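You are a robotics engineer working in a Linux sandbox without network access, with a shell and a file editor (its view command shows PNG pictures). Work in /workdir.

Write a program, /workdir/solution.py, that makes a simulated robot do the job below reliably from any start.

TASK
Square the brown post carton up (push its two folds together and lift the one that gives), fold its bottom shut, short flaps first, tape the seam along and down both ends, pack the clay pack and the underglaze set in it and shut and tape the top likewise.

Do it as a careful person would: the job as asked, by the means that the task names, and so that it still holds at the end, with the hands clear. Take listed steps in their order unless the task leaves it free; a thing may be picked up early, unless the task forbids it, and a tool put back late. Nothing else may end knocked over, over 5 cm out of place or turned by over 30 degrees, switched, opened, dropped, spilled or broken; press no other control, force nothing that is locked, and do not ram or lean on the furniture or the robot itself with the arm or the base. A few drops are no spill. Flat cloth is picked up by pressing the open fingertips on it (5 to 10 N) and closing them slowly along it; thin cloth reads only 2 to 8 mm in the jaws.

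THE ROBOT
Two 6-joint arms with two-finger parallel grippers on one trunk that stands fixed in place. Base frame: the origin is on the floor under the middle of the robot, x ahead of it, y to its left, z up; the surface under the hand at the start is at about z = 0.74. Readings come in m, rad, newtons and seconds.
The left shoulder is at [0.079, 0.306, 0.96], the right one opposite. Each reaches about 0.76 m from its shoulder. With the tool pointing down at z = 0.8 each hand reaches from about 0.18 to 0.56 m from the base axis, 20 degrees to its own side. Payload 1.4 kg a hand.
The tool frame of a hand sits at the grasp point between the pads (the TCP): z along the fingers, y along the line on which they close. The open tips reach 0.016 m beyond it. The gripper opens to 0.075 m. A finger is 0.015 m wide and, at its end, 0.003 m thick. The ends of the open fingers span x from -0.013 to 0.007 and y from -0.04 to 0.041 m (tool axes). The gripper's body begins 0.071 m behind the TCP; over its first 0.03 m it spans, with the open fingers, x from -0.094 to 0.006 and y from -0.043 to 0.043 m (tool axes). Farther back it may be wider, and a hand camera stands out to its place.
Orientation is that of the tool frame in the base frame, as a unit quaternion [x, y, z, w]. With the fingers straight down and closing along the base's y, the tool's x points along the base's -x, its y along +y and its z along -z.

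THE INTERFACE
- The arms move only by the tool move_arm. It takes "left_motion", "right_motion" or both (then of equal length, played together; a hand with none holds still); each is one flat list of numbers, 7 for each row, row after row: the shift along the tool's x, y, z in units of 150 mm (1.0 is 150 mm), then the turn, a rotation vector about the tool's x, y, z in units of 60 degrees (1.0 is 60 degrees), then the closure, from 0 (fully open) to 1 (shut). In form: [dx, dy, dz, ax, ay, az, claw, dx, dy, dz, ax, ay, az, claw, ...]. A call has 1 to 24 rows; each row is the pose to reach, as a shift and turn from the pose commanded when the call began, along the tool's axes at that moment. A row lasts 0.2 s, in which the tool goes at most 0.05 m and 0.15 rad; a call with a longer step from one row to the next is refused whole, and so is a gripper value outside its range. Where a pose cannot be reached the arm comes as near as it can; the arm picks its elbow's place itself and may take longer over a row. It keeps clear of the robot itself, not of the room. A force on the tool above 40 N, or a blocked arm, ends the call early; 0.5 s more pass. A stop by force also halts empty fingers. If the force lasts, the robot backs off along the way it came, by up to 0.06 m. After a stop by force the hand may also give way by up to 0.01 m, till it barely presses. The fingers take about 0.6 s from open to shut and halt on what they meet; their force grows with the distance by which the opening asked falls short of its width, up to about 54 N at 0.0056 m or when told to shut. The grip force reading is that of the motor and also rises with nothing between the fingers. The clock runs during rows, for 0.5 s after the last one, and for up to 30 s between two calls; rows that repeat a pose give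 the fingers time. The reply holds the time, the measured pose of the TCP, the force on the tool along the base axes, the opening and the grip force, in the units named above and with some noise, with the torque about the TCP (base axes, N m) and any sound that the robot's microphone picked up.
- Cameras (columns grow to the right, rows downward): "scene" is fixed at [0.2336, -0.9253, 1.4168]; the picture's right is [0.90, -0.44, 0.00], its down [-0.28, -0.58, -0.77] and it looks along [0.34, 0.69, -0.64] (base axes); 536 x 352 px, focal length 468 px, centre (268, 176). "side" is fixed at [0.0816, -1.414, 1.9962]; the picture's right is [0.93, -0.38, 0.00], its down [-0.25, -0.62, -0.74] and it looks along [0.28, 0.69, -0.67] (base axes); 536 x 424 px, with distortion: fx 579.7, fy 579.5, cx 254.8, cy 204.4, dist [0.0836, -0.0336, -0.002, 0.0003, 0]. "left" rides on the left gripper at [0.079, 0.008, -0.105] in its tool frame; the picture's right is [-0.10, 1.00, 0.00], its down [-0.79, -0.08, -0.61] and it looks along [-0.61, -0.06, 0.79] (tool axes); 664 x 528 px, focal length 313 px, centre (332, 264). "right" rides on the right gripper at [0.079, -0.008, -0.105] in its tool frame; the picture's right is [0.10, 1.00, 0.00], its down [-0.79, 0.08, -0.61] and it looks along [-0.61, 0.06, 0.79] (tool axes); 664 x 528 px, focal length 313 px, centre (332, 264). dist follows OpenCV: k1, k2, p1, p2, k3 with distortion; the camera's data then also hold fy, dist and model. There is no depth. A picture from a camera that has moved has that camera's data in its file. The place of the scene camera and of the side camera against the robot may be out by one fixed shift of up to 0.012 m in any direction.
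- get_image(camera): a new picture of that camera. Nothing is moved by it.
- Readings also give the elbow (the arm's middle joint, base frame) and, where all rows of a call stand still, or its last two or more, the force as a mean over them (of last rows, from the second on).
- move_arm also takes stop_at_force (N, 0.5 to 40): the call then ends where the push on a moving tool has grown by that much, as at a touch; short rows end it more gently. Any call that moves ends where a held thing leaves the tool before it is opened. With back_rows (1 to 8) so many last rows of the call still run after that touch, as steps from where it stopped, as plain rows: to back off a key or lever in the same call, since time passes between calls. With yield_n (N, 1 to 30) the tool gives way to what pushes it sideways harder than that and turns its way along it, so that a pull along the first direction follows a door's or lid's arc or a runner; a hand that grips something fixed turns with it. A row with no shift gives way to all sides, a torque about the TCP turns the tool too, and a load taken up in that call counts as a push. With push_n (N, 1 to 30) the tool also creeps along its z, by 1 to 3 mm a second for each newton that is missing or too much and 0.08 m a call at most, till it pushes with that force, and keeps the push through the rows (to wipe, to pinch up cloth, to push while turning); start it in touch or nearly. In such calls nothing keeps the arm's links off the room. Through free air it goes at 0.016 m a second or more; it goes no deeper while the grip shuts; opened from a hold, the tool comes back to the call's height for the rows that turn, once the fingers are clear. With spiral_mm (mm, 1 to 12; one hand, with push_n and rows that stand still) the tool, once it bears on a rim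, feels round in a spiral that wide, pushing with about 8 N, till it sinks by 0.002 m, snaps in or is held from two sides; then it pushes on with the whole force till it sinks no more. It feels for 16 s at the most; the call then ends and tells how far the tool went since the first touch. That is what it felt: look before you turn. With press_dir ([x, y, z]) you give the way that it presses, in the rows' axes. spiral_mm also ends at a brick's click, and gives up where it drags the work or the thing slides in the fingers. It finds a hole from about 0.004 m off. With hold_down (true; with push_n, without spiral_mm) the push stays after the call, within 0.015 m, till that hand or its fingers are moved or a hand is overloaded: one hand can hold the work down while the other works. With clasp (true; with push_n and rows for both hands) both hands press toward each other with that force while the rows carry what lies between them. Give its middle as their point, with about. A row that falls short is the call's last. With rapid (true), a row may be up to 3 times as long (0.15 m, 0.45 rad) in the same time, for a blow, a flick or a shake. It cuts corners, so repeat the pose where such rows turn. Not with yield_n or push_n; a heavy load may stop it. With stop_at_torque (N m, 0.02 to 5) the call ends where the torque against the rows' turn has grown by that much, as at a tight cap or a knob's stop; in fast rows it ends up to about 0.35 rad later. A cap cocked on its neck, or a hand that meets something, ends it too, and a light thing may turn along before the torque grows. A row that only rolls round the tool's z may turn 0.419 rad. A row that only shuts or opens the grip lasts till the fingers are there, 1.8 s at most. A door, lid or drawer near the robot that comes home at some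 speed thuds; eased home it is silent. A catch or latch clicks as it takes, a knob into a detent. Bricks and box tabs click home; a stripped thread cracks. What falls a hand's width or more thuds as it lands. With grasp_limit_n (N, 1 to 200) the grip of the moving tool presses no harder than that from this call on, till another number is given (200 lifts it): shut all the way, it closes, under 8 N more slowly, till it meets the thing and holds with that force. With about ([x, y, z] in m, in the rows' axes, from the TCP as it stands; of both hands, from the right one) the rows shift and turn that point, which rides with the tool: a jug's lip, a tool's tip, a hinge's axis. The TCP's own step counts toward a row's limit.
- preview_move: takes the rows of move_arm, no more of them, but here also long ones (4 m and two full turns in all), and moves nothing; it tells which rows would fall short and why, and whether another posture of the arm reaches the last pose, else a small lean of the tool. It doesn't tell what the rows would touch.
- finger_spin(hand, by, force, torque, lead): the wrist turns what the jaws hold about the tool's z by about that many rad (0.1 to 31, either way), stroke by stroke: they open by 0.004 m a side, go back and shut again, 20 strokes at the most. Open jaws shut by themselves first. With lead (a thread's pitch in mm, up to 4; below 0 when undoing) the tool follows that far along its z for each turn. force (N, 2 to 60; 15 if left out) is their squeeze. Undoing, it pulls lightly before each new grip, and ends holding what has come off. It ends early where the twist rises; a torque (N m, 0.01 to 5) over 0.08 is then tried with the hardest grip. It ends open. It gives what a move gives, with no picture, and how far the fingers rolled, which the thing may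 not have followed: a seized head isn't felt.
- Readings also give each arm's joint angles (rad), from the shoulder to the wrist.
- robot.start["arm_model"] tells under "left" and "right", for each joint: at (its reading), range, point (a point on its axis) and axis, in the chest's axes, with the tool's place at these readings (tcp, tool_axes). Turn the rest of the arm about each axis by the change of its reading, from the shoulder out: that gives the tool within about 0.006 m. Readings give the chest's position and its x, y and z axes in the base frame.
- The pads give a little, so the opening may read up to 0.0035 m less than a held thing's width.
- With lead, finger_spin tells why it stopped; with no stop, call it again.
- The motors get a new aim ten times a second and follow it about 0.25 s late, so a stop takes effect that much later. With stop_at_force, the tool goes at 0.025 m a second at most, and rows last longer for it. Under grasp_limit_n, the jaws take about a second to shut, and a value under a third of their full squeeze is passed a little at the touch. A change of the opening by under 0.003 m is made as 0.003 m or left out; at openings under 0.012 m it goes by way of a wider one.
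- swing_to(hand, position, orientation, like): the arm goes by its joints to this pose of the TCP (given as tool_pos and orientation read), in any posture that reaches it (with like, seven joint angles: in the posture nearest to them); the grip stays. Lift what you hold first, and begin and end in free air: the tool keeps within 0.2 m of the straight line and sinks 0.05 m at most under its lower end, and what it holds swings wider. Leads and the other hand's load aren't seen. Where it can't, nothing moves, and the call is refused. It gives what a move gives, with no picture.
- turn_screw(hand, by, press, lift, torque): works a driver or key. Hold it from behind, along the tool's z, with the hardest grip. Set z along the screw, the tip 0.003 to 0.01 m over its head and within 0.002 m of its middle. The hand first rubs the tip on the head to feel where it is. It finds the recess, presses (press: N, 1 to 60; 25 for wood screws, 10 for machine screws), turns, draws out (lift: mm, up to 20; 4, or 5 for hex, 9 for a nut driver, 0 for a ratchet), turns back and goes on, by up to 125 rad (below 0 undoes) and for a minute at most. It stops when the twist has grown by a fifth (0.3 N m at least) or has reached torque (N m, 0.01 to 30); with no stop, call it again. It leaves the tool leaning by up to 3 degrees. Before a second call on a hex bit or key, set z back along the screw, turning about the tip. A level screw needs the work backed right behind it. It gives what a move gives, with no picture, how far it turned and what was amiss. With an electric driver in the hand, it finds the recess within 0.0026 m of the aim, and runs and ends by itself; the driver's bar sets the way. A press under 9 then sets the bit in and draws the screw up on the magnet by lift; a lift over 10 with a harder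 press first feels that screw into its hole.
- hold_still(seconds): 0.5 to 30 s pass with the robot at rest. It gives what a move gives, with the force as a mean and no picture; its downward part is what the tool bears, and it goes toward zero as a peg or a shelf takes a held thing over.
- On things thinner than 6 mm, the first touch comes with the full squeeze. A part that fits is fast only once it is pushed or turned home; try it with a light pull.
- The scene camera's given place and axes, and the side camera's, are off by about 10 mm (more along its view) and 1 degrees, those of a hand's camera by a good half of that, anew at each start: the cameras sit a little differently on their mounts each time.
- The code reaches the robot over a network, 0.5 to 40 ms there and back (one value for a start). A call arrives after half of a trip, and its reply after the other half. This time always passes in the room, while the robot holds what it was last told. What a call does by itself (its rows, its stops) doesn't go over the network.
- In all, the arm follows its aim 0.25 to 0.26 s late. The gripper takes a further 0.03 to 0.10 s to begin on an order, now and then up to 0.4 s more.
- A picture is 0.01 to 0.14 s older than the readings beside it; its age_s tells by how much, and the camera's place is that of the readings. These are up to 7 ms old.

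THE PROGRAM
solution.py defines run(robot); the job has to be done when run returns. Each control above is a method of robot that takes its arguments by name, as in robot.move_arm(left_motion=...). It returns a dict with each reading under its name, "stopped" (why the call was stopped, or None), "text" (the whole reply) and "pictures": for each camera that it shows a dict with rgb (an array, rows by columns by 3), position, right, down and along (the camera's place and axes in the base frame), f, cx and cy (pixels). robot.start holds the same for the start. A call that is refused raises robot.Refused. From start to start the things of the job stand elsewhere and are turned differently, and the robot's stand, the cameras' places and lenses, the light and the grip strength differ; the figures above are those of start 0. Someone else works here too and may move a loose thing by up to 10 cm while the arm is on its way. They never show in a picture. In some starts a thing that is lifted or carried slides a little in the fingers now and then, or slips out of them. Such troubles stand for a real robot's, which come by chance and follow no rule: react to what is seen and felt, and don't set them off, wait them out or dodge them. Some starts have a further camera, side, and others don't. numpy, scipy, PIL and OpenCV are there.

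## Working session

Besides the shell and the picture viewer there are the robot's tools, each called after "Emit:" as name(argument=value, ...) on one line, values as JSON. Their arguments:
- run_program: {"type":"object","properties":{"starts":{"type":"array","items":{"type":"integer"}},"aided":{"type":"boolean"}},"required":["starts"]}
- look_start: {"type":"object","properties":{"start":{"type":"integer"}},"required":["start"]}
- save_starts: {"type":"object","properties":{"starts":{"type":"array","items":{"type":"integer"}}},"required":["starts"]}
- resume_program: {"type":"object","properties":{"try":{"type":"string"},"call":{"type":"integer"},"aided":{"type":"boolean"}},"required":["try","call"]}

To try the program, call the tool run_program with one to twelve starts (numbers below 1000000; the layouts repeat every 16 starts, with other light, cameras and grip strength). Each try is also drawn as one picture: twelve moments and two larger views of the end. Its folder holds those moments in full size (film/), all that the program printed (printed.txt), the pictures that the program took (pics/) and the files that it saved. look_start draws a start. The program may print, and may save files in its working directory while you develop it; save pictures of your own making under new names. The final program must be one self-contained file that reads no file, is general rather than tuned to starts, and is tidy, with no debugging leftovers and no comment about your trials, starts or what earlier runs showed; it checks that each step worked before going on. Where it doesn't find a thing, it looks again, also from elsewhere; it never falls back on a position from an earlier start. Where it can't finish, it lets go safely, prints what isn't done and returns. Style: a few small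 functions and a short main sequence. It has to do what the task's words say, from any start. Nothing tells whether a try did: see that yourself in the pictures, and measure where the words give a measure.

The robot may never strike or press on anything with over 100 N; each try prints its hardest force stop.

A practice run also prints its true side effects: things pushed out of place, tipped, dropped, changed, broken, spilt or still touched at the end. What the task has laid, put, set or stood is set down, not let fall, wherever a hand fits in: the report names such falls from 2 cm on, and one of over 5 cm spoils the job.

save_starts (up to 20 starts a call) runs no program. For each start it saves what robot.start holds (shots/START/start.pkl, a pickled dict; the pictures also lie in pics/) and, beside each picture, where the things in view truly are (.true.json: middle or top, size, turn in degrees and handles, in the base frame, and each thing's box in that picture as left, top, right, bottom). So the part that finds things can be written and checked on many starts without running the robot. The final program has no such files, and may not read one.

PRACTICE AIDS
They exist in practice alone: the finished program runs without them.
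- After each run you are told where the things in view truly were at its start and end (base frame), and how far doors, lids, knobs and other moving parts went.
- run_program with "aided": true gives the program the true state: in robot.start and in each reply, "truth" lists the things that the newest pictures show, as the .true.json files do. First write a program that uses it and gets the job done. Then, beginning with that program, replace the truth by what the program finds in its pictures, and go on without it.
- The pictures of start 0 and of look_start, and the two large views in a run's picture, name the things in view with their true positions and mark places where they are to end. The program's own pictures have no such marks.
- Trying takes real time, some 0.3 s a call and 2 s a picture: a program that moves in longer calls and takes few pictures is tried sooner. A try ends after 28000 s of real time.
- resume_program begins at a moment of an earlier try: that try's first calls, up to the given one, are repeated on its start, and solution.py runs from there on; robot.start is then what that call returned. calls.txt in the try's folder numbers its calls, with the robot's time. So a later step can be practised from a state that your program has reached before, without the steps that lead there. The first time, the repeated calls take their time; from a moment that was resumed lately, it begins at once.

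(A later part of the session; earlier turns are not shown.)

Emit:
run_program(starts=[0,2,11,14], aided=true)

```text
start 0: the program ran to its end; ended at 1002 s after 629 calls; force stops 0; side effects: none; picture: runs/072_start0/film.png
truly, at the start (base frame, m): brown post carton middle [0.484, -0.213, 0.742], turned -57.0 degrees; clay pack middle [0.518, 0.013, 0.757], turned 63.0 degrees; brown post carton inside top [0.446, -0.237, 0.818], turned -57.0 degrees; underglaze set middle [0.677, -0.013, 0.758], turned 25.0 degrees; brown post carton left bottom flap middle [0.394, -0.23, 0.748], turned to 0.0 degrees (shut 90.0, open 0.0); brown post carton front bottom flap middle [0.409, -0.261, 0.742], turned to 0.0 degrees (shut 90.0, open 0.0); brown post carton left wall middle [0.465, -0.183, 0.748], turned to 2.0 degrees (shut 90.0, open 0.0); brown post carton back bottom flap middle [0.491, -0.387, 0.751], turned to 0.0 degrees (shut 90.0, open 0.0); brown post carton right bottom flap middle [0.514, -0.414, 0.744], turned to -0.0 degrees (shut 90.0, open 0.0); brown post carton back wall middle [0.566, -0.339, 0.751], turned to 178.0 degrees (shut 90.0, open 0.0); brown post carton left top flap middle [0.536, -0.137, 0.748], turned to 0.0 degrees (shut 90.0, open 0.0); brown post carton front top flap middle [0.558, -0.164, 0.742], turned to 0.0 degrees (shut 90.0, open 0.0); brown post carton back top flap middle [0.64, -0.29, 0.751], turned to 0.0 degrees (shut 90.0, open 0.0); red tape gun middle [0.53, -0.615, 0.769], turned 9.0 degrees
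truly, at the end (base frame, m): clay pack middle [0.401, 0.203, 0.757], turned -90.0 degrees; brown post carton inside top [0.583, 0.016, 0.911], turned 92.0 degrees; underglaze set middle [0.499, 0.201, 0.762], turned -90.0 degrees; brown post carton back bottom flap middle [0.545, 0.015, 0.917], turned to 89.9 degrees (shut 90.0, open 0.0); brown post carton back wall middle [0.507, 0.014, 0.866], turned to 90.0 degrees (shut 90.0, open 0.0); brown post carton right bottom flap middle [0.581, 0.09, 0.913], turned to 89.8 degrees (shut 90.0, open 0.0); brown post carton left bottom flap middle [0.586, -0.057, 0.913], turned to 89.8 degrees (shut 90.0, open 0.0); brown post carton left wall middle [0.587, -0.096, 0.866], turned to 90.0 degrees (shut 90.0, open 0.0); brown post carton right wall middle [0.579, 0.128, 0.866], turned to 90.0 degrees (shut 90.0, open 0.0); brown post carton front bottom flap middle [0.622, 0.018, 0.917], turned to 90.1 degrees (shut 90.0, open 0.0); brown post carton back top flap middle [0.506, 0.014, 0.778], turned to -0.5 degrees (shut 90.0, open 0.0); brown post carton left top flap middle [0.587, -0.095, 0.782], turned to 0.0 degrees (shut 90.0, open 0.0); brown post carton right top flap middle [0.58, 0.127, 0.782], turned to 0.8 degrees (shut 90.0, open 0.0)
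truly, parts that move: brown post carton left bottom flap turns from 90 (shut) to 0 (open) degrees: 0 at the start, 0 to 138.1 on the way, 89.8 at the end; brown post carton front bottom flap turns from 90 (shut) to 0 (open) degrees: 0 at the start, -0.1 to 90.3 on the way, 90.1 at the end; brown post carton left wall turns from 90 (shut) to 0 (open) degrees: 2 at the start, 2 to 134.1 on the way, 90 at the end; brown post carton back bottom flap turns from 90 (shut) to 0 (open) degrees: 0 at the start, -11.2 to 90.3 on the way, 89.9 at the end; brown post carton right bottom flap turns from 90 (shut) to 0 (open) degrees: -0 at the start, -0 to 145.4 on the way, 89.8 at the end; brown post carton back wall turns from 90 (shut) to 0 (open) degrees: 178 at the start, 45.9 to 178 on the way, 90 at the end; brown post carton left top flap turns from 90 (shut) to 0 (open) degrees: 0 at the start, 0 to 0 on the way, 0 at the end; brown post carton front top flap turns from 90 (shut) to 0 (open) degrees: 0 at the start, -2.4 to 5.5 on the way, 2.4 at the end
moving the underglaze set aside: the underglaze set is not in the fingers
standing the carton up: the flap is not in the fingers
standing the carton up: the flap is not in the fingers
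standing the carton up: the flap is not in the fingers
standing the carton up: the flap is not in the fingers
FAILED turn_over standing the carton up did not work
END 629 1002

start 2: the program ran to its end; ended at 935 s after 627 calls; force stops 0; side effects: none; picture: runs/072_start2/film.png
truly, at the start (base frame, m): brown post carton middle [0.49, -0.216, 0.742], turned -79.0 degrees; clay pack middle [0.457, -0.005, 0.757], turned 34.0 degrees; brown post carton inside top [0.447, -0.225, 0.818], turned -79.0 degrees; underglaze set middle [0.485, 0.131, 0.758], turned -155.0 degrees; brown post carton front bottom flap middle [0.403, -0.234, 0.742], turned to 0.0 degrees (shut 90.0, open 0.0); brown post carton left bottom flap middle [0.4, -0.198, 0.748], turned to 0.0 degrees (shut 90.0, open 0.0); brown post carton back bottom flap middle [0.432, -0.381, 0.751], turned to 0.0 degrees (shut 90.0, open 0.0); brown post carton right bottom flap middle [0.443, -0.414, 0.744], turned to -0.0 degrees (shut 90.0, open 0.0); brown post carton left wall middle [0.483, -0.182, 0.748], turned to 2.0 degrees (shut 90.0, open 0.0); brown post carton back wall middle [0.519, -0.363, 0.751], turned to 178.0 degrees (shut 90.0, open 0.0); brown post carton right wall middle [0.526, -0.398, 0.744], turned to 2.0 degrees (shut 90.0, open 0.0); brown post carton left top flap middle [0.567, -0.165, 0.748], turned to 0.0 degrees (shut 90.0, open 0.0); brown post carton front top flap middle [0.577, -0.199, 0.742], turned to 0.0 degrees (shut 90.0, open 0.0); brown post carton back top flap middle [0.607, -0.346, 0.751], turned to 0.0 degrees (shut 90.0, open 0.0); brown post carton right top flap middle [0.61, -0.381, 0.744], turned to -0.0 degrees (shut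 90.0, open 0.0); red tape gun middle [0.461, -0.655, 0.769], turned 31.0 degrees
truly, at the end (base frame, m): brown post carton middle [0.373, -0.046, 0.866], turned -96.0 degrees; clay pack middle [0.395, 0.208, 0.757], turned -89.0 degrees; brown post carton inside top [0.449, -0.054, 0.911], turned -96.0 degrees; underglaze set middle [0.301, 0.208, 0.758], turned 91.0 degrees; brown post carton right bottom flap middle [0.441, -0.126, 0.913], turned to 89.9 degrees (shut 90.0, open 0.0); brown post carton front bottom flap middle [0.411, -0.05, 0.917], turned to 90.2 degrees (shut 90.0, open 0.0); brown post carton left bottom flap middle [0.457, 0.021, 0.913], turned to 89.9 degrees (shut 90.0, open 0.0); brown post carton right wall middle [0.438, -0.164, 0.866], turned to 90.7 degrees (shut 90.0, open 0.0); brown post carton back bottom flap middle [0.488, -0.056, 0.917], turned to 90.1 degrees (shut 90.0, open 0.0); brown post carton left wall middle [0.461, 0.059, 0.866], turned to 90.7 degrees (shut 90.0, open 0.0); brown post carton back wall middle [0.526, -0.059, 0.866], turned to 89.3 degrees (shut 90.0, open 0.0); brown post carton right top flap middle [0.438, -0.164, 0.782], turned to -0.0 degrees (shut 90.0, open 0.0); brown post carton front top flap middle [0.373, -0.046, 0.778], turned to 0.4 degrees (shut 90.0, open 0.0); brown post carton left top flap middle [0.461, 0.059, 0.782], turned to 0.0 degrees (shut 90.0, open 0.0); brown post carton back top flap middle [0.525, -0.059, 0.778], turned to 0.8 degrees (shut 90.0, open 0.0)
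truly, parts that move: brown post carton front bottom flap turns from 90 (shut) to 0 (open) degrees: 0 at the start, -0.1 to 90.3 on the way, 90.2 at the end; brown post carton left bottom flap turns from 90 (shut) to 0 (open) degrees: 0 at the start, -0.2 to 142.4 on the way, 89.9 at the end; brown post carton back bottom flap turns from 90 (shut) to 0 (open) degrees: 0 at the start, -9.6 to 90.3 on the way, 90.1 at the end; brown post carton right bottom flap turns from 90 (shut) to 0 (open) degrees: -0 at the start, -0 to 147.6 on the way, 89.9 at the end; brown post carton left wall turns from 90 (shut) to 0 (open) degrees: 2 at the start, 2 to 134.2 on the way, 90.7 at the end; brown post carton back wall turns from 90 (shut) to 0 (open) degrees: 178 at the start, 45.8 to 178 on the way, 89.3 at the end; brown post carton right wall turns from 90 (shut) to 0 (open) degrees: 2 at the start, 2 to 134.2 on the way, 90.7 at the end; brown post carton left top flap turns from 90 (shut) to 0 (open) degrees: 0 at the start, 0 to 0 on the way, 0 at the end
moving the clay pack aside: the fingers did not get round the clay pack
FAILED tape_seam the tape does not reach both ends
END 627 935

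start 11: the program ran to its end; ended at 903 s after 562 calls; force stops 0; side effects: none; picture: runs/072_start11/film.png
truly, at the start (base frame, m): brown post carton middle [0.517, -0.246, 0.742], turned -94.0 degrees; clay pack middle [0.418, -0.023, 0.757], turned -97.0 degrees; brown post carton inside top [0.473, -0.243, 0.818], turned -94.0 degrees; underglaze set middle [0.531, 0.0, 0.758], turned -34.0 degrees; brown post carton back bottom flap middle [0.419, -0.39, 0.751], turned to 0.0 degrees (shut 90.0, open 0.0); brown post carton front bottom flap middle [0.429, -0.241, 0.742], turned to 0.0 degrees (shut 90.0, open 0.0); brown post carton right bottom flap middle [0.421, -0.426, 0.744], turned to -0.0 degrees (shut 90.0, open 0.0); brown post carton left bottom flap middle [0.435, -0.206, 0.748], turned to 0.0 degrees (shut 90.0, open 0.0); brown post carton back wall middle [0.508, -0.396, 0.751], turned to 178.0 degrees (shut 90.0, open 0.0); brown post carton right wall middle [0.506, -0.431, 0.744], turned to 2.0 degrees (shut 90.0, open 0.0); brown post carton left wall middle [0.52, -0.211, 0.748], turned to 2.0 degrees (shut 90.0, open 0.0); brown post carton back top flap middle [0.597, -0.401, 0.751], turned to 0.0 degrees (shut 90.0, open 0.0); brown post carton front top flap middle [0.606, -0.252, 0.742], turned to 0.0 degrees (shut 90.0, open 0.0); brown post carton right top flap middle [0.591, -0.436, 0.744], turned to -0.0 degrees (shut 90.0, open 0.0); brown post carton left top flap middle [0.604, -0.216, 0.748], turned to 0.0 degrees (shut 90.0, open 0.0); red tape gun middle [0.511, -0.646, 0.769], turned 28.0 degrees
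truly, at the end (base frame, m): brown post carton middle [0.614, -0.088, 0.866], turned 63.0 degrees; clay pack middle [0.448, 0.208, 0.757], turned -91.0 degrees; brown post carton inside top [0.545, -0.052, 0.911], turned 63.0 degrees; underglaze set middle [0.353, 0.209, 0.758], turned -91.0 degrees; brown post carton left bottom flap middle [0.511, -0.118, 0.913], turned to 89.8 degrees (shut 90.0, open 0.0); brown post carton left wall middle [0.493, -0.152, 0.866], turned to 90.1 degrees (shut 90.0, open 0.0); brown post carton back bottom flap middle [0.511, -0.035, 0.917], turned to 89.8 degrees (shut 90.0, open 0.0); brown post carton back wall middle [0.477, -0.017, 0.866], turned to 89.9 degrees (shut 90.0, open 0.0); brown post carton front bottom flap middle [0.58, -0.07, 0.917], turned to 90.1 degrees (shut 90.0, open 0.0); brown post carton left top flap middle [0.493, -0.152, 0.782], turned to -0.0 degrees (shut 90.0, open 0.0); brown post carton right bottom flap middle [0.579, 0.013, 0.913], turned to 89.8 degrees (shut 90.0, open 0.0); brown post carton back top flap middle [0.476, -0.017, 0.778], turned to -1.3 degrees (shut 90.0, open 0.0); brown post carton right wall middle [0.597, 0.047, 0.866], turned to 90.1 degrees (shut 90.0, open 0.0); brown post carton front top flap middle [0.613, -0.087, 0.778], turned to 1.6 degrees (shut 90.0, open 0.0); brown post carton right top flap middle [0.597, 0.047, 0.782], turned to 0.0 degrees (shut 90.0, open 0.0)
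truly, parts that move: brown post carton back bottom flap turns from 90 (shut) to 0 (open) degrees: 0 at the start, -10.5 to 90.3 on the way, 89.8 at the end; brown post carton front bottom flap turns from 90 (shut) to 0 (open) degrees: 0 at the start, -0.1 to 90.3 on the way, 90.1 at the end; brown post carton right bottom flap turns from 90 (shut) to 0 (open) degrees: -0 at the start, -0 to 146.5 on the way, 89.8 at the end; brown post carton left bottom flap turns from 90 (shut) to 0 (open) degrees: 0 at the start, -0.2 to 143.9 on the way, 89.8 at the end; brown post carton back wall turns from 90 (shut) to 0 (open) degrees: 178 at the start, 45 to 178 on the way, 89.9 at the end; brown post carton right wall turns from 90 (shut) to 0 (open) degrees: 2 at the start, 2 to 135 on the way, 90.1 at the end; brown post carton left wall turns from 90 (shut) to 0 (open) degrees: 2 at the start, 2 to 135 on the way, 90.1 at the end; brown post carton back top flap turns from 90 (shut) to 0 (open) degrees: 0 at the start, -2.2 to 5.8 on the way, -1.3 at the end
standing the carton up: the flap is not in the fingers
standing the carton up: the flap is not in the fingers
standing the carton up: the flap is not in the fingers
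standing the carton up: the flap is not in the fingers
FAILED turn_over standing the carton up did not work
END 562 903

start 14: the program ran to its end; ended at 841 s after 542 calls; force stops 0; side effects: none; picture: runs/072_start14/film.png
truly, at the start (base frame, m): brown post carton middle [0.525, -0.16, 0.742], turned -90.0 degrees; clay pack middle [0.425, 0.108, 0.757], turned -178.0 degrees; brown post carton inside top [0.48, -0.16, 0.818], turned -90.0 degrees; underglaze set middle [0.613, 0.065, 0.758], turned -118.0 degrees; brown post carton front bottom flap middle [0.436, -0.16, 0.742], turned to 0.0 degrees (shut 90.0, open 0.0); brown post carton left bottom flap middle [0.44, -0.125, 0.748], turned to 0.0 degrees (shut 90.0, open 0.0); brown post carton back bottom flap middle [0.436, -0.31, 0.751], turned to 0.0 degrees (shut 90.0, open 0.0); brown post carton left wall middle [0.525, -0.125, 0.748], turned to 2.0 degrees (shut 90.0, open 0.0); brown post carton back wall middle [0.525, -0.31, 0.751], turned to 178.0 degrees (shut 90.0, open 0.0); brown post carton left top flap middle [0.61, -0.125, 0.748], turned to 0.0 degrees (shut 90.0, open 0.0); brown post carton front top flap middle [0.614, -0.16, 0.742], turned to 0.0 degrees (shut 90.0, open 0.0); brown post carton back top flap middle [0.614, -0.31, 0.751], turned to 0.0 degrees (shut 90.0, open 0.0)
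truly, at the end (base frame, m): brown post carton middle [0.676, 0.006, 0.866], turned 84.0 degrees; clay pack middle [0.402, 0.254, 0.757], turned 90.0 degrees; brown post carton inside top [0.6, 0.014, 0.911], turned 84.0 degrees; underglaze set middle [0.5, 0.254, 0.758], turned 90.0 degrees; brown post carton back bottom flap middle [0.561, 0.015, 0.917], turned to 90.1 degrees (shut 90.0, open 0.0); brown post carton back wall middle [0.523, 0.019, 0.866], turned to 89.0 degrees (shut 90.0, open 0.0); brown post carton right bottom flap middle [0.608, 0.086, 0.913], turned to 89.9 degrees (shut 90.0, open 0.0); brown post carton left bottom flap middle [0.592, -0.06, 0.913], turned to 89.9 degrees (shut 90.0, open 0.0); brown post carton left wall middle [0.588, -0.098, 0.866], turned to 91.0 degrees (shut 90.0, open 0.0); brown post carton right wall middle [0.611, 0.124, 0.866], turned to 91.0 degrees (shut 90.0, open 0.0); brown post carton front bottom flap middle [0.638, 0.01, 0.917], turned to 90.2 degrees (shut 90.0, open 0.0); brown post carton back top flap middle [0.522, 0.019, 0.778], turned to -1.3 degrees (shut 90.0, open 0.0); brown post carton left top flap middle [0.588, -0.098, 0.782], turned to 0.0 degrees (shut 90.0, open 0.0); brown post carton right top flap middle [0.611, 0.124, 0.782], turned to -0.0 degrees (shut 90.0, open 0.0)
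truly, parts that move: brown post carton front bottom flap turns from 90 (shut) to 0 (open) degrees: 0 at the start, -0.1 to 90.3 on the way, 90.2 at the end; brown post carton left bottom flap turns from 90 (shut) to 0 (open) degrees: 0 at the start, -0.1 to 143.8 on the way, 89.9 at the end; brown post carton back bottom flap turns from 90 (shut) to 0 (open) degrees: 0 at the start, -10.2 to 90.3 on the way, 90.1 at the end; brown post carton left wall turns from 90 (shut) to 0 (open) degrees: 2 at the start, 2 to 133.9 on the way, 91 at the end; brown post carton back wall turns from 90 (shut) to 0 (open) degrees: 178 at the start, 46.1 to 178 on the way, 89 at the end; brown post carton left top flap turns from 90 (shut) to 0 (open) degrees: 0 at the start, 0 to 0 on the way, 0 at the end; brown post carton front top flap turns from 90 (shut) to 0 (open) degrees: 0 at the start, -3.7 to 5.7 on the way, 1.6 at the end; brown post carton back top flap turns from 90 (shut) to 0 (open) degrees: 0 at the start, -1.3 to 7.6 on the way, -1.3 at the end
standing the carton up: the flap is not in the fingers
standing the carton up: the flap is not in the fingers
standing the carton up: the flap is not in the fingers
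standing the carton up: the flap is not in the fingers
FAILED turn_over standing the carton up did not work
END 542 841
```

```bash
cd /workdir; ls; ls src; wc -l src/p*.py; ls runs | tail -12; cat dev/lg.sh
```

```text
dev
pics
runs
shots
solution.py
src
start0
tab.py
v
dbg.py
e.py
ed.py
lay.pk
mk.py
o_1.py
o_2.py
o_3.py
o_4.py
o_5.py
o_6.py
o_7.py
o_8.py
o_9.py
o_c.py
o_cal.py
o_col.py
o_f.py
o_lay.py
o_leaf.py
o_m.py
o_mos.py
o_r.py
o_t.py
o_t2.py
o_v.py
o_v2.py
off.py
old
p1_core.py
p2_cal.py
p3_vision.py
p4_find.py
p5_hands.py
p6_square.py
p7_fold.py
p8_tape.py
p9_pack.py
smoke.py
x1.py
x2.py
x3.py
x4.py
x5.py
xa.py
  295 src/p1_core.py
  134 src/p2_cal.py
  293 src/p3_vision.py
   95 src/p4_find.py
  138 src/p5_hands.py
   89 src/p6_square.py
  166 src/p7_fold.py
  154 src/p8_tape.py
   75 src/p9_pack.py
 1439 total
067_start5
068_start5
069_start5
070_start5
071_start0
071_start11
071_start14
071_start2
072_start0
072_start11
072_start14
072_start2
#!/bin/bash
cat /workdir/runs/$1*/log.txt | sed 's/bb=90 fb=90 lb=90 rb=90//; s/bt=90 ft=90 lt=90 rt=90//; s/  */ /g; s/gun err/g/; s/roller//; s/\[ /[/g; s/; the commanded pose.*//' | cut -c1-${2:-130}
```

```bash
cd /workdir/src; cat p1_core.py p5_hands.py
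```

```text
"""Square up, shut, pack and tape a post carton with two soft arms and their hand cameras.

Places are in the base frame with heights counted from the table top. On the carton, u runs
along the seam to the robot's right and v runs away from the robot.
"""
from contextlib import suppress
from itertools import combinations

import cv2
import numpy as np
from scipy.optimize import least_squares
from scipy.spatial.transform import Rotation

X, Y, Z = np.eye(3)
rad, norm, inv = np.radians, np.linalg.norm, np.linalg.inv


class Trouble(Exception):
    """Something did not go as planned."""


# ---------------------------------------------------------------- geometry

def unit(v):
    return np.asarray(v, float) / norm(v, axis=-1, keepdims=True)


def rot(v):
    return cv2.Rodrigues(np.asarray(v, float))[0]


def pose(p, R=np.eye(3)):
    T = np.eye(4)
    T[:3, :3], T[:3, 3] = R, p
    return T


def screw(x):
    """The pose for a shift and a rotation vector."""
    return pose(x[:3], rot(x[3:6]))


def between(A, B):
    """The shift and the rotation vector that lead from A to B, in A's axes."""
    D = inv(A) @ B
    return np.r_[D[:3, 3], Rotation.from_matrix(D[:3, :3]).as_rotvec()]


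def put(T, points):
    return points @ T[:3, :3].T + T[:3, 3]


def moved(T, shift):
    return pose(shift) @ T


def level(p, yaw):
    return pose(p, rot(yaw * Z))


def heading(T):
    return np.arctan2(T[1, 0], T[0, 0])


def blend(A, B, part):
    """The pose part of the way from A to B."""
    return A @ screw(between(A, B) * part)


def near(A, B, shift, turn):
    d = between(A, B)
    return norm(d[:3]) < shift and norm(d[3:]) < turn


def wrap(angle, period=2 * np.pi):
    return (angle + period / 2) % period - period / 2


def tip(p, along, x):
    """The tool pose with the fingertips at p, pointing along a direction."""
    z = unit(along)
    y = unit(np.cross(z, x))
    return pose(p - 0.016 * z, np.column_stack([np.cross(y, z), y, z]))


# ---------------------------------------------------------------- arms

LOW = np.array([-2.52, -1.47, 0.48, -1.47, 0.10, -1.99])
HIGH = np.array([2.95, 1.99, 2.99, 1.47, 3.04, 1.99])
UPPER, FORE, ELBOW_BEND = 0.264, 0.2523, 0.2402
STIFFNESS = np.array([80, 80, 80, 10, 10, 10.0])
FLEX = np.array([0.0012, 0.0012, 0.0012, 0.008, 0.010, 0.012])
FRICTION = np.array([0.0035, 0.0105, 0.0075, 0.0045, 0.0055, 0.0045])
HAND_WEIGHT, HAND_MIDDLE = np.array([0, 22, 8, 7, 8, 10.0]), np.array([-0.032, 0, -0.096])
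TIPS = 0.016 * Z


class Arm:
    """One arm. `read` and `sent` are motor angles; `q` and `T` are the true angles and tool pose."""

    def __init__(self, bot, name, side):
        self.bot, self.name, self.side = bot, name, side
        self.claw, self.load, self.holds = 0.0, (0.0, TIPS), None
        self.set_errors(np.zeros(18))
        self.update(bot.robot.start)
        self.sent = self.read
        picture = bot.robot.start["pictures"][name]
        axes = np.column_stack([picture[k] for k in ("right", "down", "along")])
        self.mount = inv(self.place(self.read)) @ pose(picture["position"] - 0.74 * Z, axes)

    def set_errors(self, x):
        """Take the zero errors of the joints, and the errors of the shoulder's and camera's place."""
        self.zero, self.skew = x[:6], screw(x[12:])
        self.low, self.high = LOW + np.maximum(self.zero, 0), HIGH + np.minimum(self.zero, 0)
        self.base = moved(screw(x[6:12]), [0.06, -0.3 * self.side, 0.22])

    def update(self, reply):
        self.read = np.delete(reply[self.name + "_joint angles"], 2)
        self.width = reply[self.name + "_width"]

    @property
    def q(self):
        return self.read + self.bend(self.read)

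    @property
    def T(self):
        return self.place(self.q)

    def chain(self, q):
        """The tool pose seen from the shoulder, and the Jacobian."""
        turn, aside, roll = self.side * np.array([q[0], np.pi / 2 - q[4], q[5]])
        out, n = np.array([[np.cos(turn), np.sin(turn), 0], [-np.sin(turn), np.cos(turn), 0]])
        upper, fore, hand = (np.sin(t) * out + np.cos(t) * Z for t in np.cumsum(q[1:4]) - [0, ELBOW_BEND, 0])
        joints = np.cumsum([0 * Z, 0.02 * out, UPPER * upper, FORE * fore, 0.074 * hand, 0 * Z], 0)
        z, x0 = np.cos(aside) * hand + np.sin(aside) * n, np.cross(n, hand)
        x = np.cos(roll) * x0 + np.sin(roll) * np.cross(z, x0)
        p = joints[-1] + 0.1663 * z + 0.044 * x
        axes = np.array([self.side * Z, n, n, n, self.side * x0, self.side * z])
        return pose(p, np.column_stack([x, np.cross(z, x), z])), np.c_[np.cross(axes, p - joints), axes].T

    def place(self, q):
        return self.base @ self.chain(q)[0]

    def camera(self, read):
        return self.place(read + self.bend(read)) @ self.mount @ self.skew

    def angles(self, T):
        """The joint angles for a tool pose, whether or not they are in range."""
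        x, _, z, p = (inv(self.base) @ T)[:3].T
        wrist = p - 0.1663 * z - 0.044 * x
        out = unit(wrist * [1, 1, 0])
        n, pitch = np.cross(Z, out), np.arctan2(-z[2], z @ out)
        hand = np.cos(pitch) * out - np.sin(pitch) * Z
        w, x0 = wrist - 0.074 * hand - 0.02 * out, np.cross(n, hand)
        elbow = np.arccos(np.clip((w @ w - UPPER**2 - FORE**2) / (2 * UPPER * FORE), -1, 1))
        lift = np.arctan2(w @ out, w[2]) - np.arctan2(FORE * np.sin(elbow), UPPER + FORE * np.cos(elbow))
        turn, aside = np.arctan2(out[1], out[0]), np.arcsin(z @ n)
        roll = np.arctan2(np.cross(x0, x) @ z, x0 @ x)
        return np.array([self.side * turn, lift, elbow + ELBOW_BEND, pitch + np.pi / 2 - lift - elbow - ELBOW_BEND,
                         np.pi / 2 - self.side * aside, self.side * roll])

    def margin(self, T):
        """How far the pose is from the end of a joint; below zero it is out of reach."""
        q = self.angles(T)
        return min(*(q - self.low), *(self.high - q))

    def reach(self, T):
        """Joint angles that put the fingertips where T has them, leaning as little as need be."""
        if self.margin(T) >= 0:
            return self.angles(T)
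        miss = lambda q: between(T @ pose(TIPS), self.place(q) @ pose(TIPS)) * np.repeat([1, 0.02], 3)
        return least_squares(miss, np.clip(self.angles(T), self.low + 1e-3, self.high - 1e-3), bounds=(self.low, self.high)).x

    def torque(self, q, force, at):
        """The joint torques that give a force at a point of the tool."""
        T, J = self.chain(q)
        return J.T @ np.r_[force, np.cross(T[:3, :3] @ at, force)]

    def bend(self, q):
        """True less read joint angles."""
        weight, middle = self.load
        return self.zero + FLEX * (HAND_WEIGHT * self.torque(q, -Z, HAND_MIDDLE) + self.torque(q, -weight * Z, middle))

    def order(self, q, force=0 * Z):
        """The motor angles that hold the soft arm at q while its fingertips, or the tape gun's roller, push with a force."""
        weight, middle = self.load
        at = put(inv(self.holds.hand), Gun.ROLLER) if isinstance(self.holds, Gun) else TIPS
        return (q - self.bend(q) + self.torque(q, weight * Z, middle) / STIFFNESS
                + self.torque(q, force, at) * (1 / STIFFNESS + FLEX))

    def lead(self, qs, force=0 * Z):
        """Motor angles that draw the arm through qs against the friction in its joints."""
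        drag, orders = np.zeros(6), []
        for before, q in zip([self.q, *qs], qs):
            drag = np.clip(drag + 4 * (q - before), -FRICTION, FRICTION)
            orders.append(self.order(q, force) + drag)
        return orders

    def short_of(self, T):
        return norm(put(T, TIPS) - put(self.T, TIPS))

    def spring(self, T):
        """The force that holds the fingertips back from where T has them."""
        J = np.array([self.torque(self.q, e, TIPS) for e in (X, Y, Z)])
        return np.linalg.solve(J / STIFFNESS @ J.T, put(T, TIPS) - put(self.T, TIPS))

    def move(self, *poses, force=0 * Z, step=0.04):
        self.bot.move({self: poses}, {self: force}, step)

    def grip(self, claw, limit=200):
        self.claw = claw
        self.bot.send({self: [self.sent] * 6}, grasp_limit_n=limit)

    def regain(self):
        """After a call that was cut short, tell the motors anew to stay where they are."""
        self.sent = np.clip(self.order(self.q), LOW, HIGH)
        T = moved(self.chain(self.sent)[0], [0.06, -0.3 * self.side, 0.96])
        self.bot.call("swing_to", hand=self.name, position=T[:3, 3].tolist(),
                      orientation=Rotation.from_matrix(T[:3, :3]).as_quat().tolist(),
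                      like=np.insert(self.sent, 2, 0).tolist())


def pieces(A, B, step, turn):
    d = between(A, B)
    return int(max(norm(d[:3]) / step, norm(d[3:]) / turn)) + 1


class Bot:
    """Both arms."""

    def __init__(self, robot):
        self.robot = robot
        self.arms = self.left, self.right = Arm(self, "left", -1), Arm(self, "right", 1)

    def call(self, tool, **args):
        try:
            reply = getattr(self.robot, tool)(**args)
        except self.robot.Refused as refusal:
            raise Trouble(str(refusal)) from refusal
        for arm in self.arms:
            arm.update(reply)
        return reply

    def wait(self, seconds):
        self.call("hold_still", seconds=seconds)

    def send(self, orders, **options):
        """Play motor angles, given for each arm in equal numbers."""
        arms = list(orders)
        rows = [np.array([arm.sent for arm in arms])]
        for goal in np.clip(np.stack(list(orders.values()), 1), LOW - 0.04, HIGH + 0.04):
            n = max(pieces(arm.place(a), arm.place(b), 0.047, 0.14) for arm, a, b in zip(arms, rows[-1], goal))
            rows += list(np.linspace(rows[-1], goal, n + 1)[1:])
        for i in range(1, len(rows), 24):
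            part, motions = np.array(rows[i:i + 24]), {}
            for arm, qs in zip(arms, part.swapaxes(0, 1)):
                steps = [between(arm.place(arm.sent), arm.place(q)) / np.repeat([0.15, rad(60)], 3) for q in qs]
                motions[arm.name + "_motion"] = np.c_[steps, np.full(len(qs), arm.claw)].ravel().tolist()
            reply = self.call("move_arm", **motions, **options)
            for arm, q in zip(arms, part[-1]):
                arm.sent = q
            if reply["stopped"] or "out of reach" in reply["text"]:
                for arm in self.arms:
                    arm.regain()
                raise Trouble(reply["stopped"] or "a hand could not get there")

    def move(self, ways, forces=None, step=0.04):
        """Take each arm in straight lines through its poses, pushing with its force."""
        qs, now = {arm: [] for arm in ways}, [arm.T for arm in ways]
        for goals in zip(*ways.values()):
            n = max(pieces(A, B, step, min(0.12, 6 * step)) for A, B in zip(now, goals))
            for arm, A, B in zip(ways, now, goals):
                qs[arm] += [arm.reach(blend(A, B, k / n)) for k in range(1, n + 1)]
            now = goals
        self.send({arm: arm.lead(qs[arm], (forces or {}).get(arm, 0 * Z)) for arm in ways})

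    def swing(self, goals):
        """Take each arm by its joints through free air to its angles."""
        n = int(max(abs(q - arm.q).max() for arm, q in goals.items()) / 0.1) + 1
        ease = np.minimum(np.arange(1, n + 2) / n, 1)[:, None]
        self.send({arm: arm.lead(arm.q + ease * (q - arm.q)) for arm, q in goals.items()})

    def settle(self, goals, step=0.04):
        """Move to poses and then work off what friction leaves of the way."""
        self.move({arm: [T] for arm, T in goals.items()}, step=step)
        for _ in range(3):
            orders = {}
            for arm, T in goals.items():
                q = arm.reach(T)
                if arm.short_of(arm.place(q)) > 0.001:
                    lag, miss = arm.sent - arm.order(arm.q), q - arm.q
                    fresh = np.clip(4 * miss, -FRICTION, FRICTION)
                    orders[arm] = [arm.order(q) + np.where((lag - fresh) * np.sign(miss) > 0, lag, fresh)]
            if orders:
                self.send(orders)


# ---------------------------------------------------------------- handling

def poke(arm, p, pitch=rad(58)):
    """The tool pose with the fingertips at p, pointing down and away from the shoulder."""
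    out = unit((p - arm.base[:3, 3]) * [1, 1, 0])
    return tip(p, np.cos(pitch) * out - np.sin(pitch) * Z, -Z)


def raised(T, height):
    return moved(T, max(height - put(T, TIPS)[2], 0) * Z)


def travel(bot, goals, height):
    """Take the hands up to a height, across, and down to their poses."""
    bot.move({arm: [raised(arm.T, height)] for arm in goals})
    bot.swing({arm: arm.reach(raised(T, height)) for arm, T in goals.items()})
    bot.move({arm: [T] for arm, T in goals.items()})


def lift_off(bot, arms, height=0.12):
    bot.move({arm: [moved(arm.T, height * Z)] for arm in arms})


def touch_down(bot, goals):
    """Lower the fingertips till they rest on what lies at their poses; give the poses where they do."""
    bot.settle({arm: moved(T, 0.008 * Z) for arm, T in goals.items()}, step=0.02)
    bot.move({arm: [moved(T, -0.007 * Z)] for arm, T in goals.items()}, step=0.005)
    return {arm: moved(T, (put(arm.T, TIPS) - put(T, TIPS)) * Z) for arm, T in goals.items()}


def steer(bot, start, end, points, press):
    """Press fingertips on points of a thing and slide it over the table from one frame to another."""
    def poses(part):
        return {arm: poke(arm, put(blend(start, end, part), np.array(p))) for arm, p in points.items()}

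    for arm in points:
        arm.claw = 1.0
    travel(bot, {arm: moved(T, 0.03 * Z) for arm, T in poses(0).items()}, max(p[2] for p in points.values()) + 0.1)
    touch_down(bot, poses(0))
    bot.move({arm: [T] for arm, T in poses(0).items()}, {arm: -press * Z for arm in points})
    for part in np.linspace(0.25, 1, 4):
        ways = {arm: [poses(part - 0.125)[arm], T] for arm, T in poses(part).items()}
        pulls = {arm: press * (0.4 * unit(put(b, TIPS) - put(a, TIPS)) - Z) for arm, (a, b) in ways.items()}
        bot.move(ways, pulls, step=0.012)
    lift_off(bot, points)


def clearance(bot, T, other):
    """How far the open hand stays from another pack, and from the furniture beside the table."""
    fingers = np.array([[x, y, 0] for x in (-0.015, 0.007) for y in (-0.043, 0.043)])
    bulk = np.array([[0.1, 0, -0.105], *([x, y, -0.075] for x in (-0.1, 0.01) for y in (-0.1, 0.1))])
    beside = (put(T, bulk) - [bot.front + 0.23, bot.left_edge - 0.01, 0.11]) * [-1, -1, 1]
    return min((abs(put(inv(other.T) @ T, fingers)) - other.size / 2)[:, :2].max(1).min(), beside.max(1).min())


def best_grasp(arm, pack, grasps):
    """The grasp that is in reach, upright and clear of other things."""
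    other = next(p for p in arm.bot.packs if p is not pack)
    return max(grasps, key=lambda G: min(arm.margin(pack.T @ G), 0.05) * 4 - 0.3 * (1 + G[2, 2])
               - abs(put(G, TIPS)[0]) + 15 * min(clearance(arm.bot, pack.T @ G, other), 0.008))


def pick(arm, thing, grasp):
    """Take a thing off the table."""
    bot, arm.claw, before = arm.bot, 0.0, thing.T
    travel(bot, {arm: moved(thing.T @ grasp, 0.1 * Z)}, 0.24)
    thing.sure = False
    if not thing.fit([View(arm)], [0.02, 0.02, 0.006, 0, 0, 0.3]) or not near(before, thing.T, 0.025, rad(15)):
        raise Trouble(f"the {thing.name} is no longer where it was")
    thing.T = thing.rested(thing.T)
    T = thing.T @ grasp
    bot.settle({arm: moved(T, 0.045 * Z)})
    bot.settle({arm: T}, step=0.015)
    if arm.short_of(T) > 0.008:
        raise Trouble(f"the fingers did not get round the {thing.name}")
    arm.grip(1.0, thing.squeeze)
    thing.width = arm.width
    if abs(thing.width - abs(grasp[:3, 1]) @ thing.size) > 0.007:
        arm.grip(0.0)
        raise Trouble(f"the {thing.name} is not in the fingers")
    arm.holds, thing.hand = thing, grasp @ screw(between(T, arm.T) * [1, 0, 1, 0, 1, 0])
    arm.load = thing.weight, inv(thing.hand)[:3, 3]
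    arm.move(moved(arm.T, 0.05 * Z), step=0.02)


def set_down(arm, place, claw=0.0):
    """Lower the held thing to a pose and let go of it."""
    bot, thing = arm.bot, arm.holds
    T = place @ thing.hand
    bot.settle({arm: moved(T, 0.02 * Z)}, step=0.02)
    if arm.short_of(moved(T, 0.02 * Z)) > 0.012:
        raise Trouble(f"something is in the way of the {thing.name}")
    arm.load = 0.0, TIPS
    arm.move(moved(T, -0.004 * Z), step=0.006)
    arm.move(arm.T)
    arm.grip(claw)
    arm.holds, thing.T, thing.sure = None, place, True
    arm.move(moved(arm.T, -0.08 * place[:3, :3] @ unit(thing.hand[:3, 2] * [0, 1, 1])), step=0.015)


def carry(arm, place, height, claw=0.0):
    """Take the held thing to a place on the table."""
    travel(arm.bot, {arm: moved(place @ arm.holds.hand, 0.05 * Z)}, height)
    set_down(arm, place, claw)
    lift_off(arm.bot, [arm])


def withdraw(bot):
    """Get both hands up and free, whatever they were doing; what they hold goes back to its place."""
    for arm in bot.arms[::-1]:
        with suppress(Trouble):
            if arm.holds:
                arm.grip(1.0, arm.holds.squeeze)
            if arm.holds and arm.width > arm.holds.width - 0.006:
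                arm.move(raised(moved(arm.T, 0.15 * Z), 0.27), step=0.025)
                carry(arm, arm.holds.T, 0.24)
        arm.holds, arm.load = None, (0.0, TIPS)
        with suppress(Trouble):
            arm.grip(min(arm.claw, 0.7))
            back = arm.T @ pose(-0.04 * Z)
            arm.move(raised(back, 0.1), raised(back, 0.29), step=0.025)


def until(bot, done, act, check, what, tries=4):
    """Act and check till it is done."""
    for _ in range(tries):
        if done():
            return
        try:
            act()
        except Trouble as trouble:
            print(f"{what}: {trouble}")
            withdraw(bot)
        check()
    if not done():
        raise Trouble(f"{what} did not work")
```

```bash
cd /workdir/src; cat p9_pack.py
```

```text
# ---------------------------------------------------------------- packing

def stow(bot, pack, v):
    """Lower a pack into the carton along a long wall. The hand only fits in with its camera to the left."""
    arm, F = bot.left, bot.carton.frame
    if not parked(bot, pack):
        return park(bot, pack)
    pick(arm, pack, best_grasp(arm, pack, [G for G in pack.grasps(8) if abs(put(G, TIPS)[0]) < 0.001]))
    place = camera_left(pack, F @ pose([0.014, v, 0.007 + pack.size[2] / 2]) @ tilt(-2.5 * v))
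    travel(bot, {arm: moved(place @ pack.hand, 0.2 * Z)}, 0.22)
    bot.settle({arm: moved(place @ pack.hand, 0.18 * Z)})
    see(bot, 'above')
    set_down(arm, place, 1 - (pack.width + 0.012) / 0.075)
    see(bot, 'in')
    arm.move(moved(arm.T, 0.17 * Z), step=0.02)


def inside(bot, pack):
    """Look down into the carton and tell whether the pack is there."""
    arm, F = bot.left, bot.carton.frame
    arm.claw = 0.0
    bot.swing({arm: arm.reach(F @ tip([0, 0, 0.23], -Z, -X))})
    view = View(arm)
    view.keep = 1
    floor = put(F, np.stack(np.meshgrid(np.arange(-0.1, 0.1, 0.005), np.arange(-0.065, 0.065, 0.005), [0.04]), -1)[:, :, 0])
    print('inside', share([view], [pack.mask(view)], floor).mean())
    return share([view], [pack.mask(view)], floor).mean() > 0.06


def pack_in(bot, pack, v):
    def check():
        look(bot, bot.carton)
        pack.packed = inside(bot, pack)
        if not pack.packed:
            look(bot, pack)

    pack.packed = False
    look(bot, pack)
    until(bot, lambda: pack.packed, lambda: stow(bot, pack, v), check, f"packing the {pack.name}", 5)


def fill(bot):
    for pack, v in zip(bot.packs, (-0.03, 0.032)):
        pack_in(bot, pack, v)


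def bottom_up(bot):
    stand_up(bot, work_spot(bot, -0.03))


def turn_over(bot):
    lay_down(bot)
    stand_up(bot, work_spot(bot, 0.02))


STEPS = [("finding the things", get_bearings), ("making room", make_room), ("squaring the carton up", square_up),
         ("standing it bottom up", bottom_up), ("folding its bottom shut", shut_flaps), ("taping its bottom", tape_seam),
         ("turning it over", turn_over), ("packing it", fill), ("folding its top shut", shut_flaps),
         ("taping its top", tape_seam), ("putting the tape gun back", tidy_gun)]


def run(robot):
    bot = Bot(robot)
    for k, (_, step) in enumerate(STEPS):
        try:
            step(bot)
        except Trouble as trouble:
            print(f"Stopped: {trouble}. Not done: {', '.join(what for what, _ in STEPS[k:])}.")
            withdraw(bot)
            return
    with suppress(Trouble):
        bot.swing({arm: HOME for arm in bot.arms})
    print("The carton is packed, shut and taped.")
```

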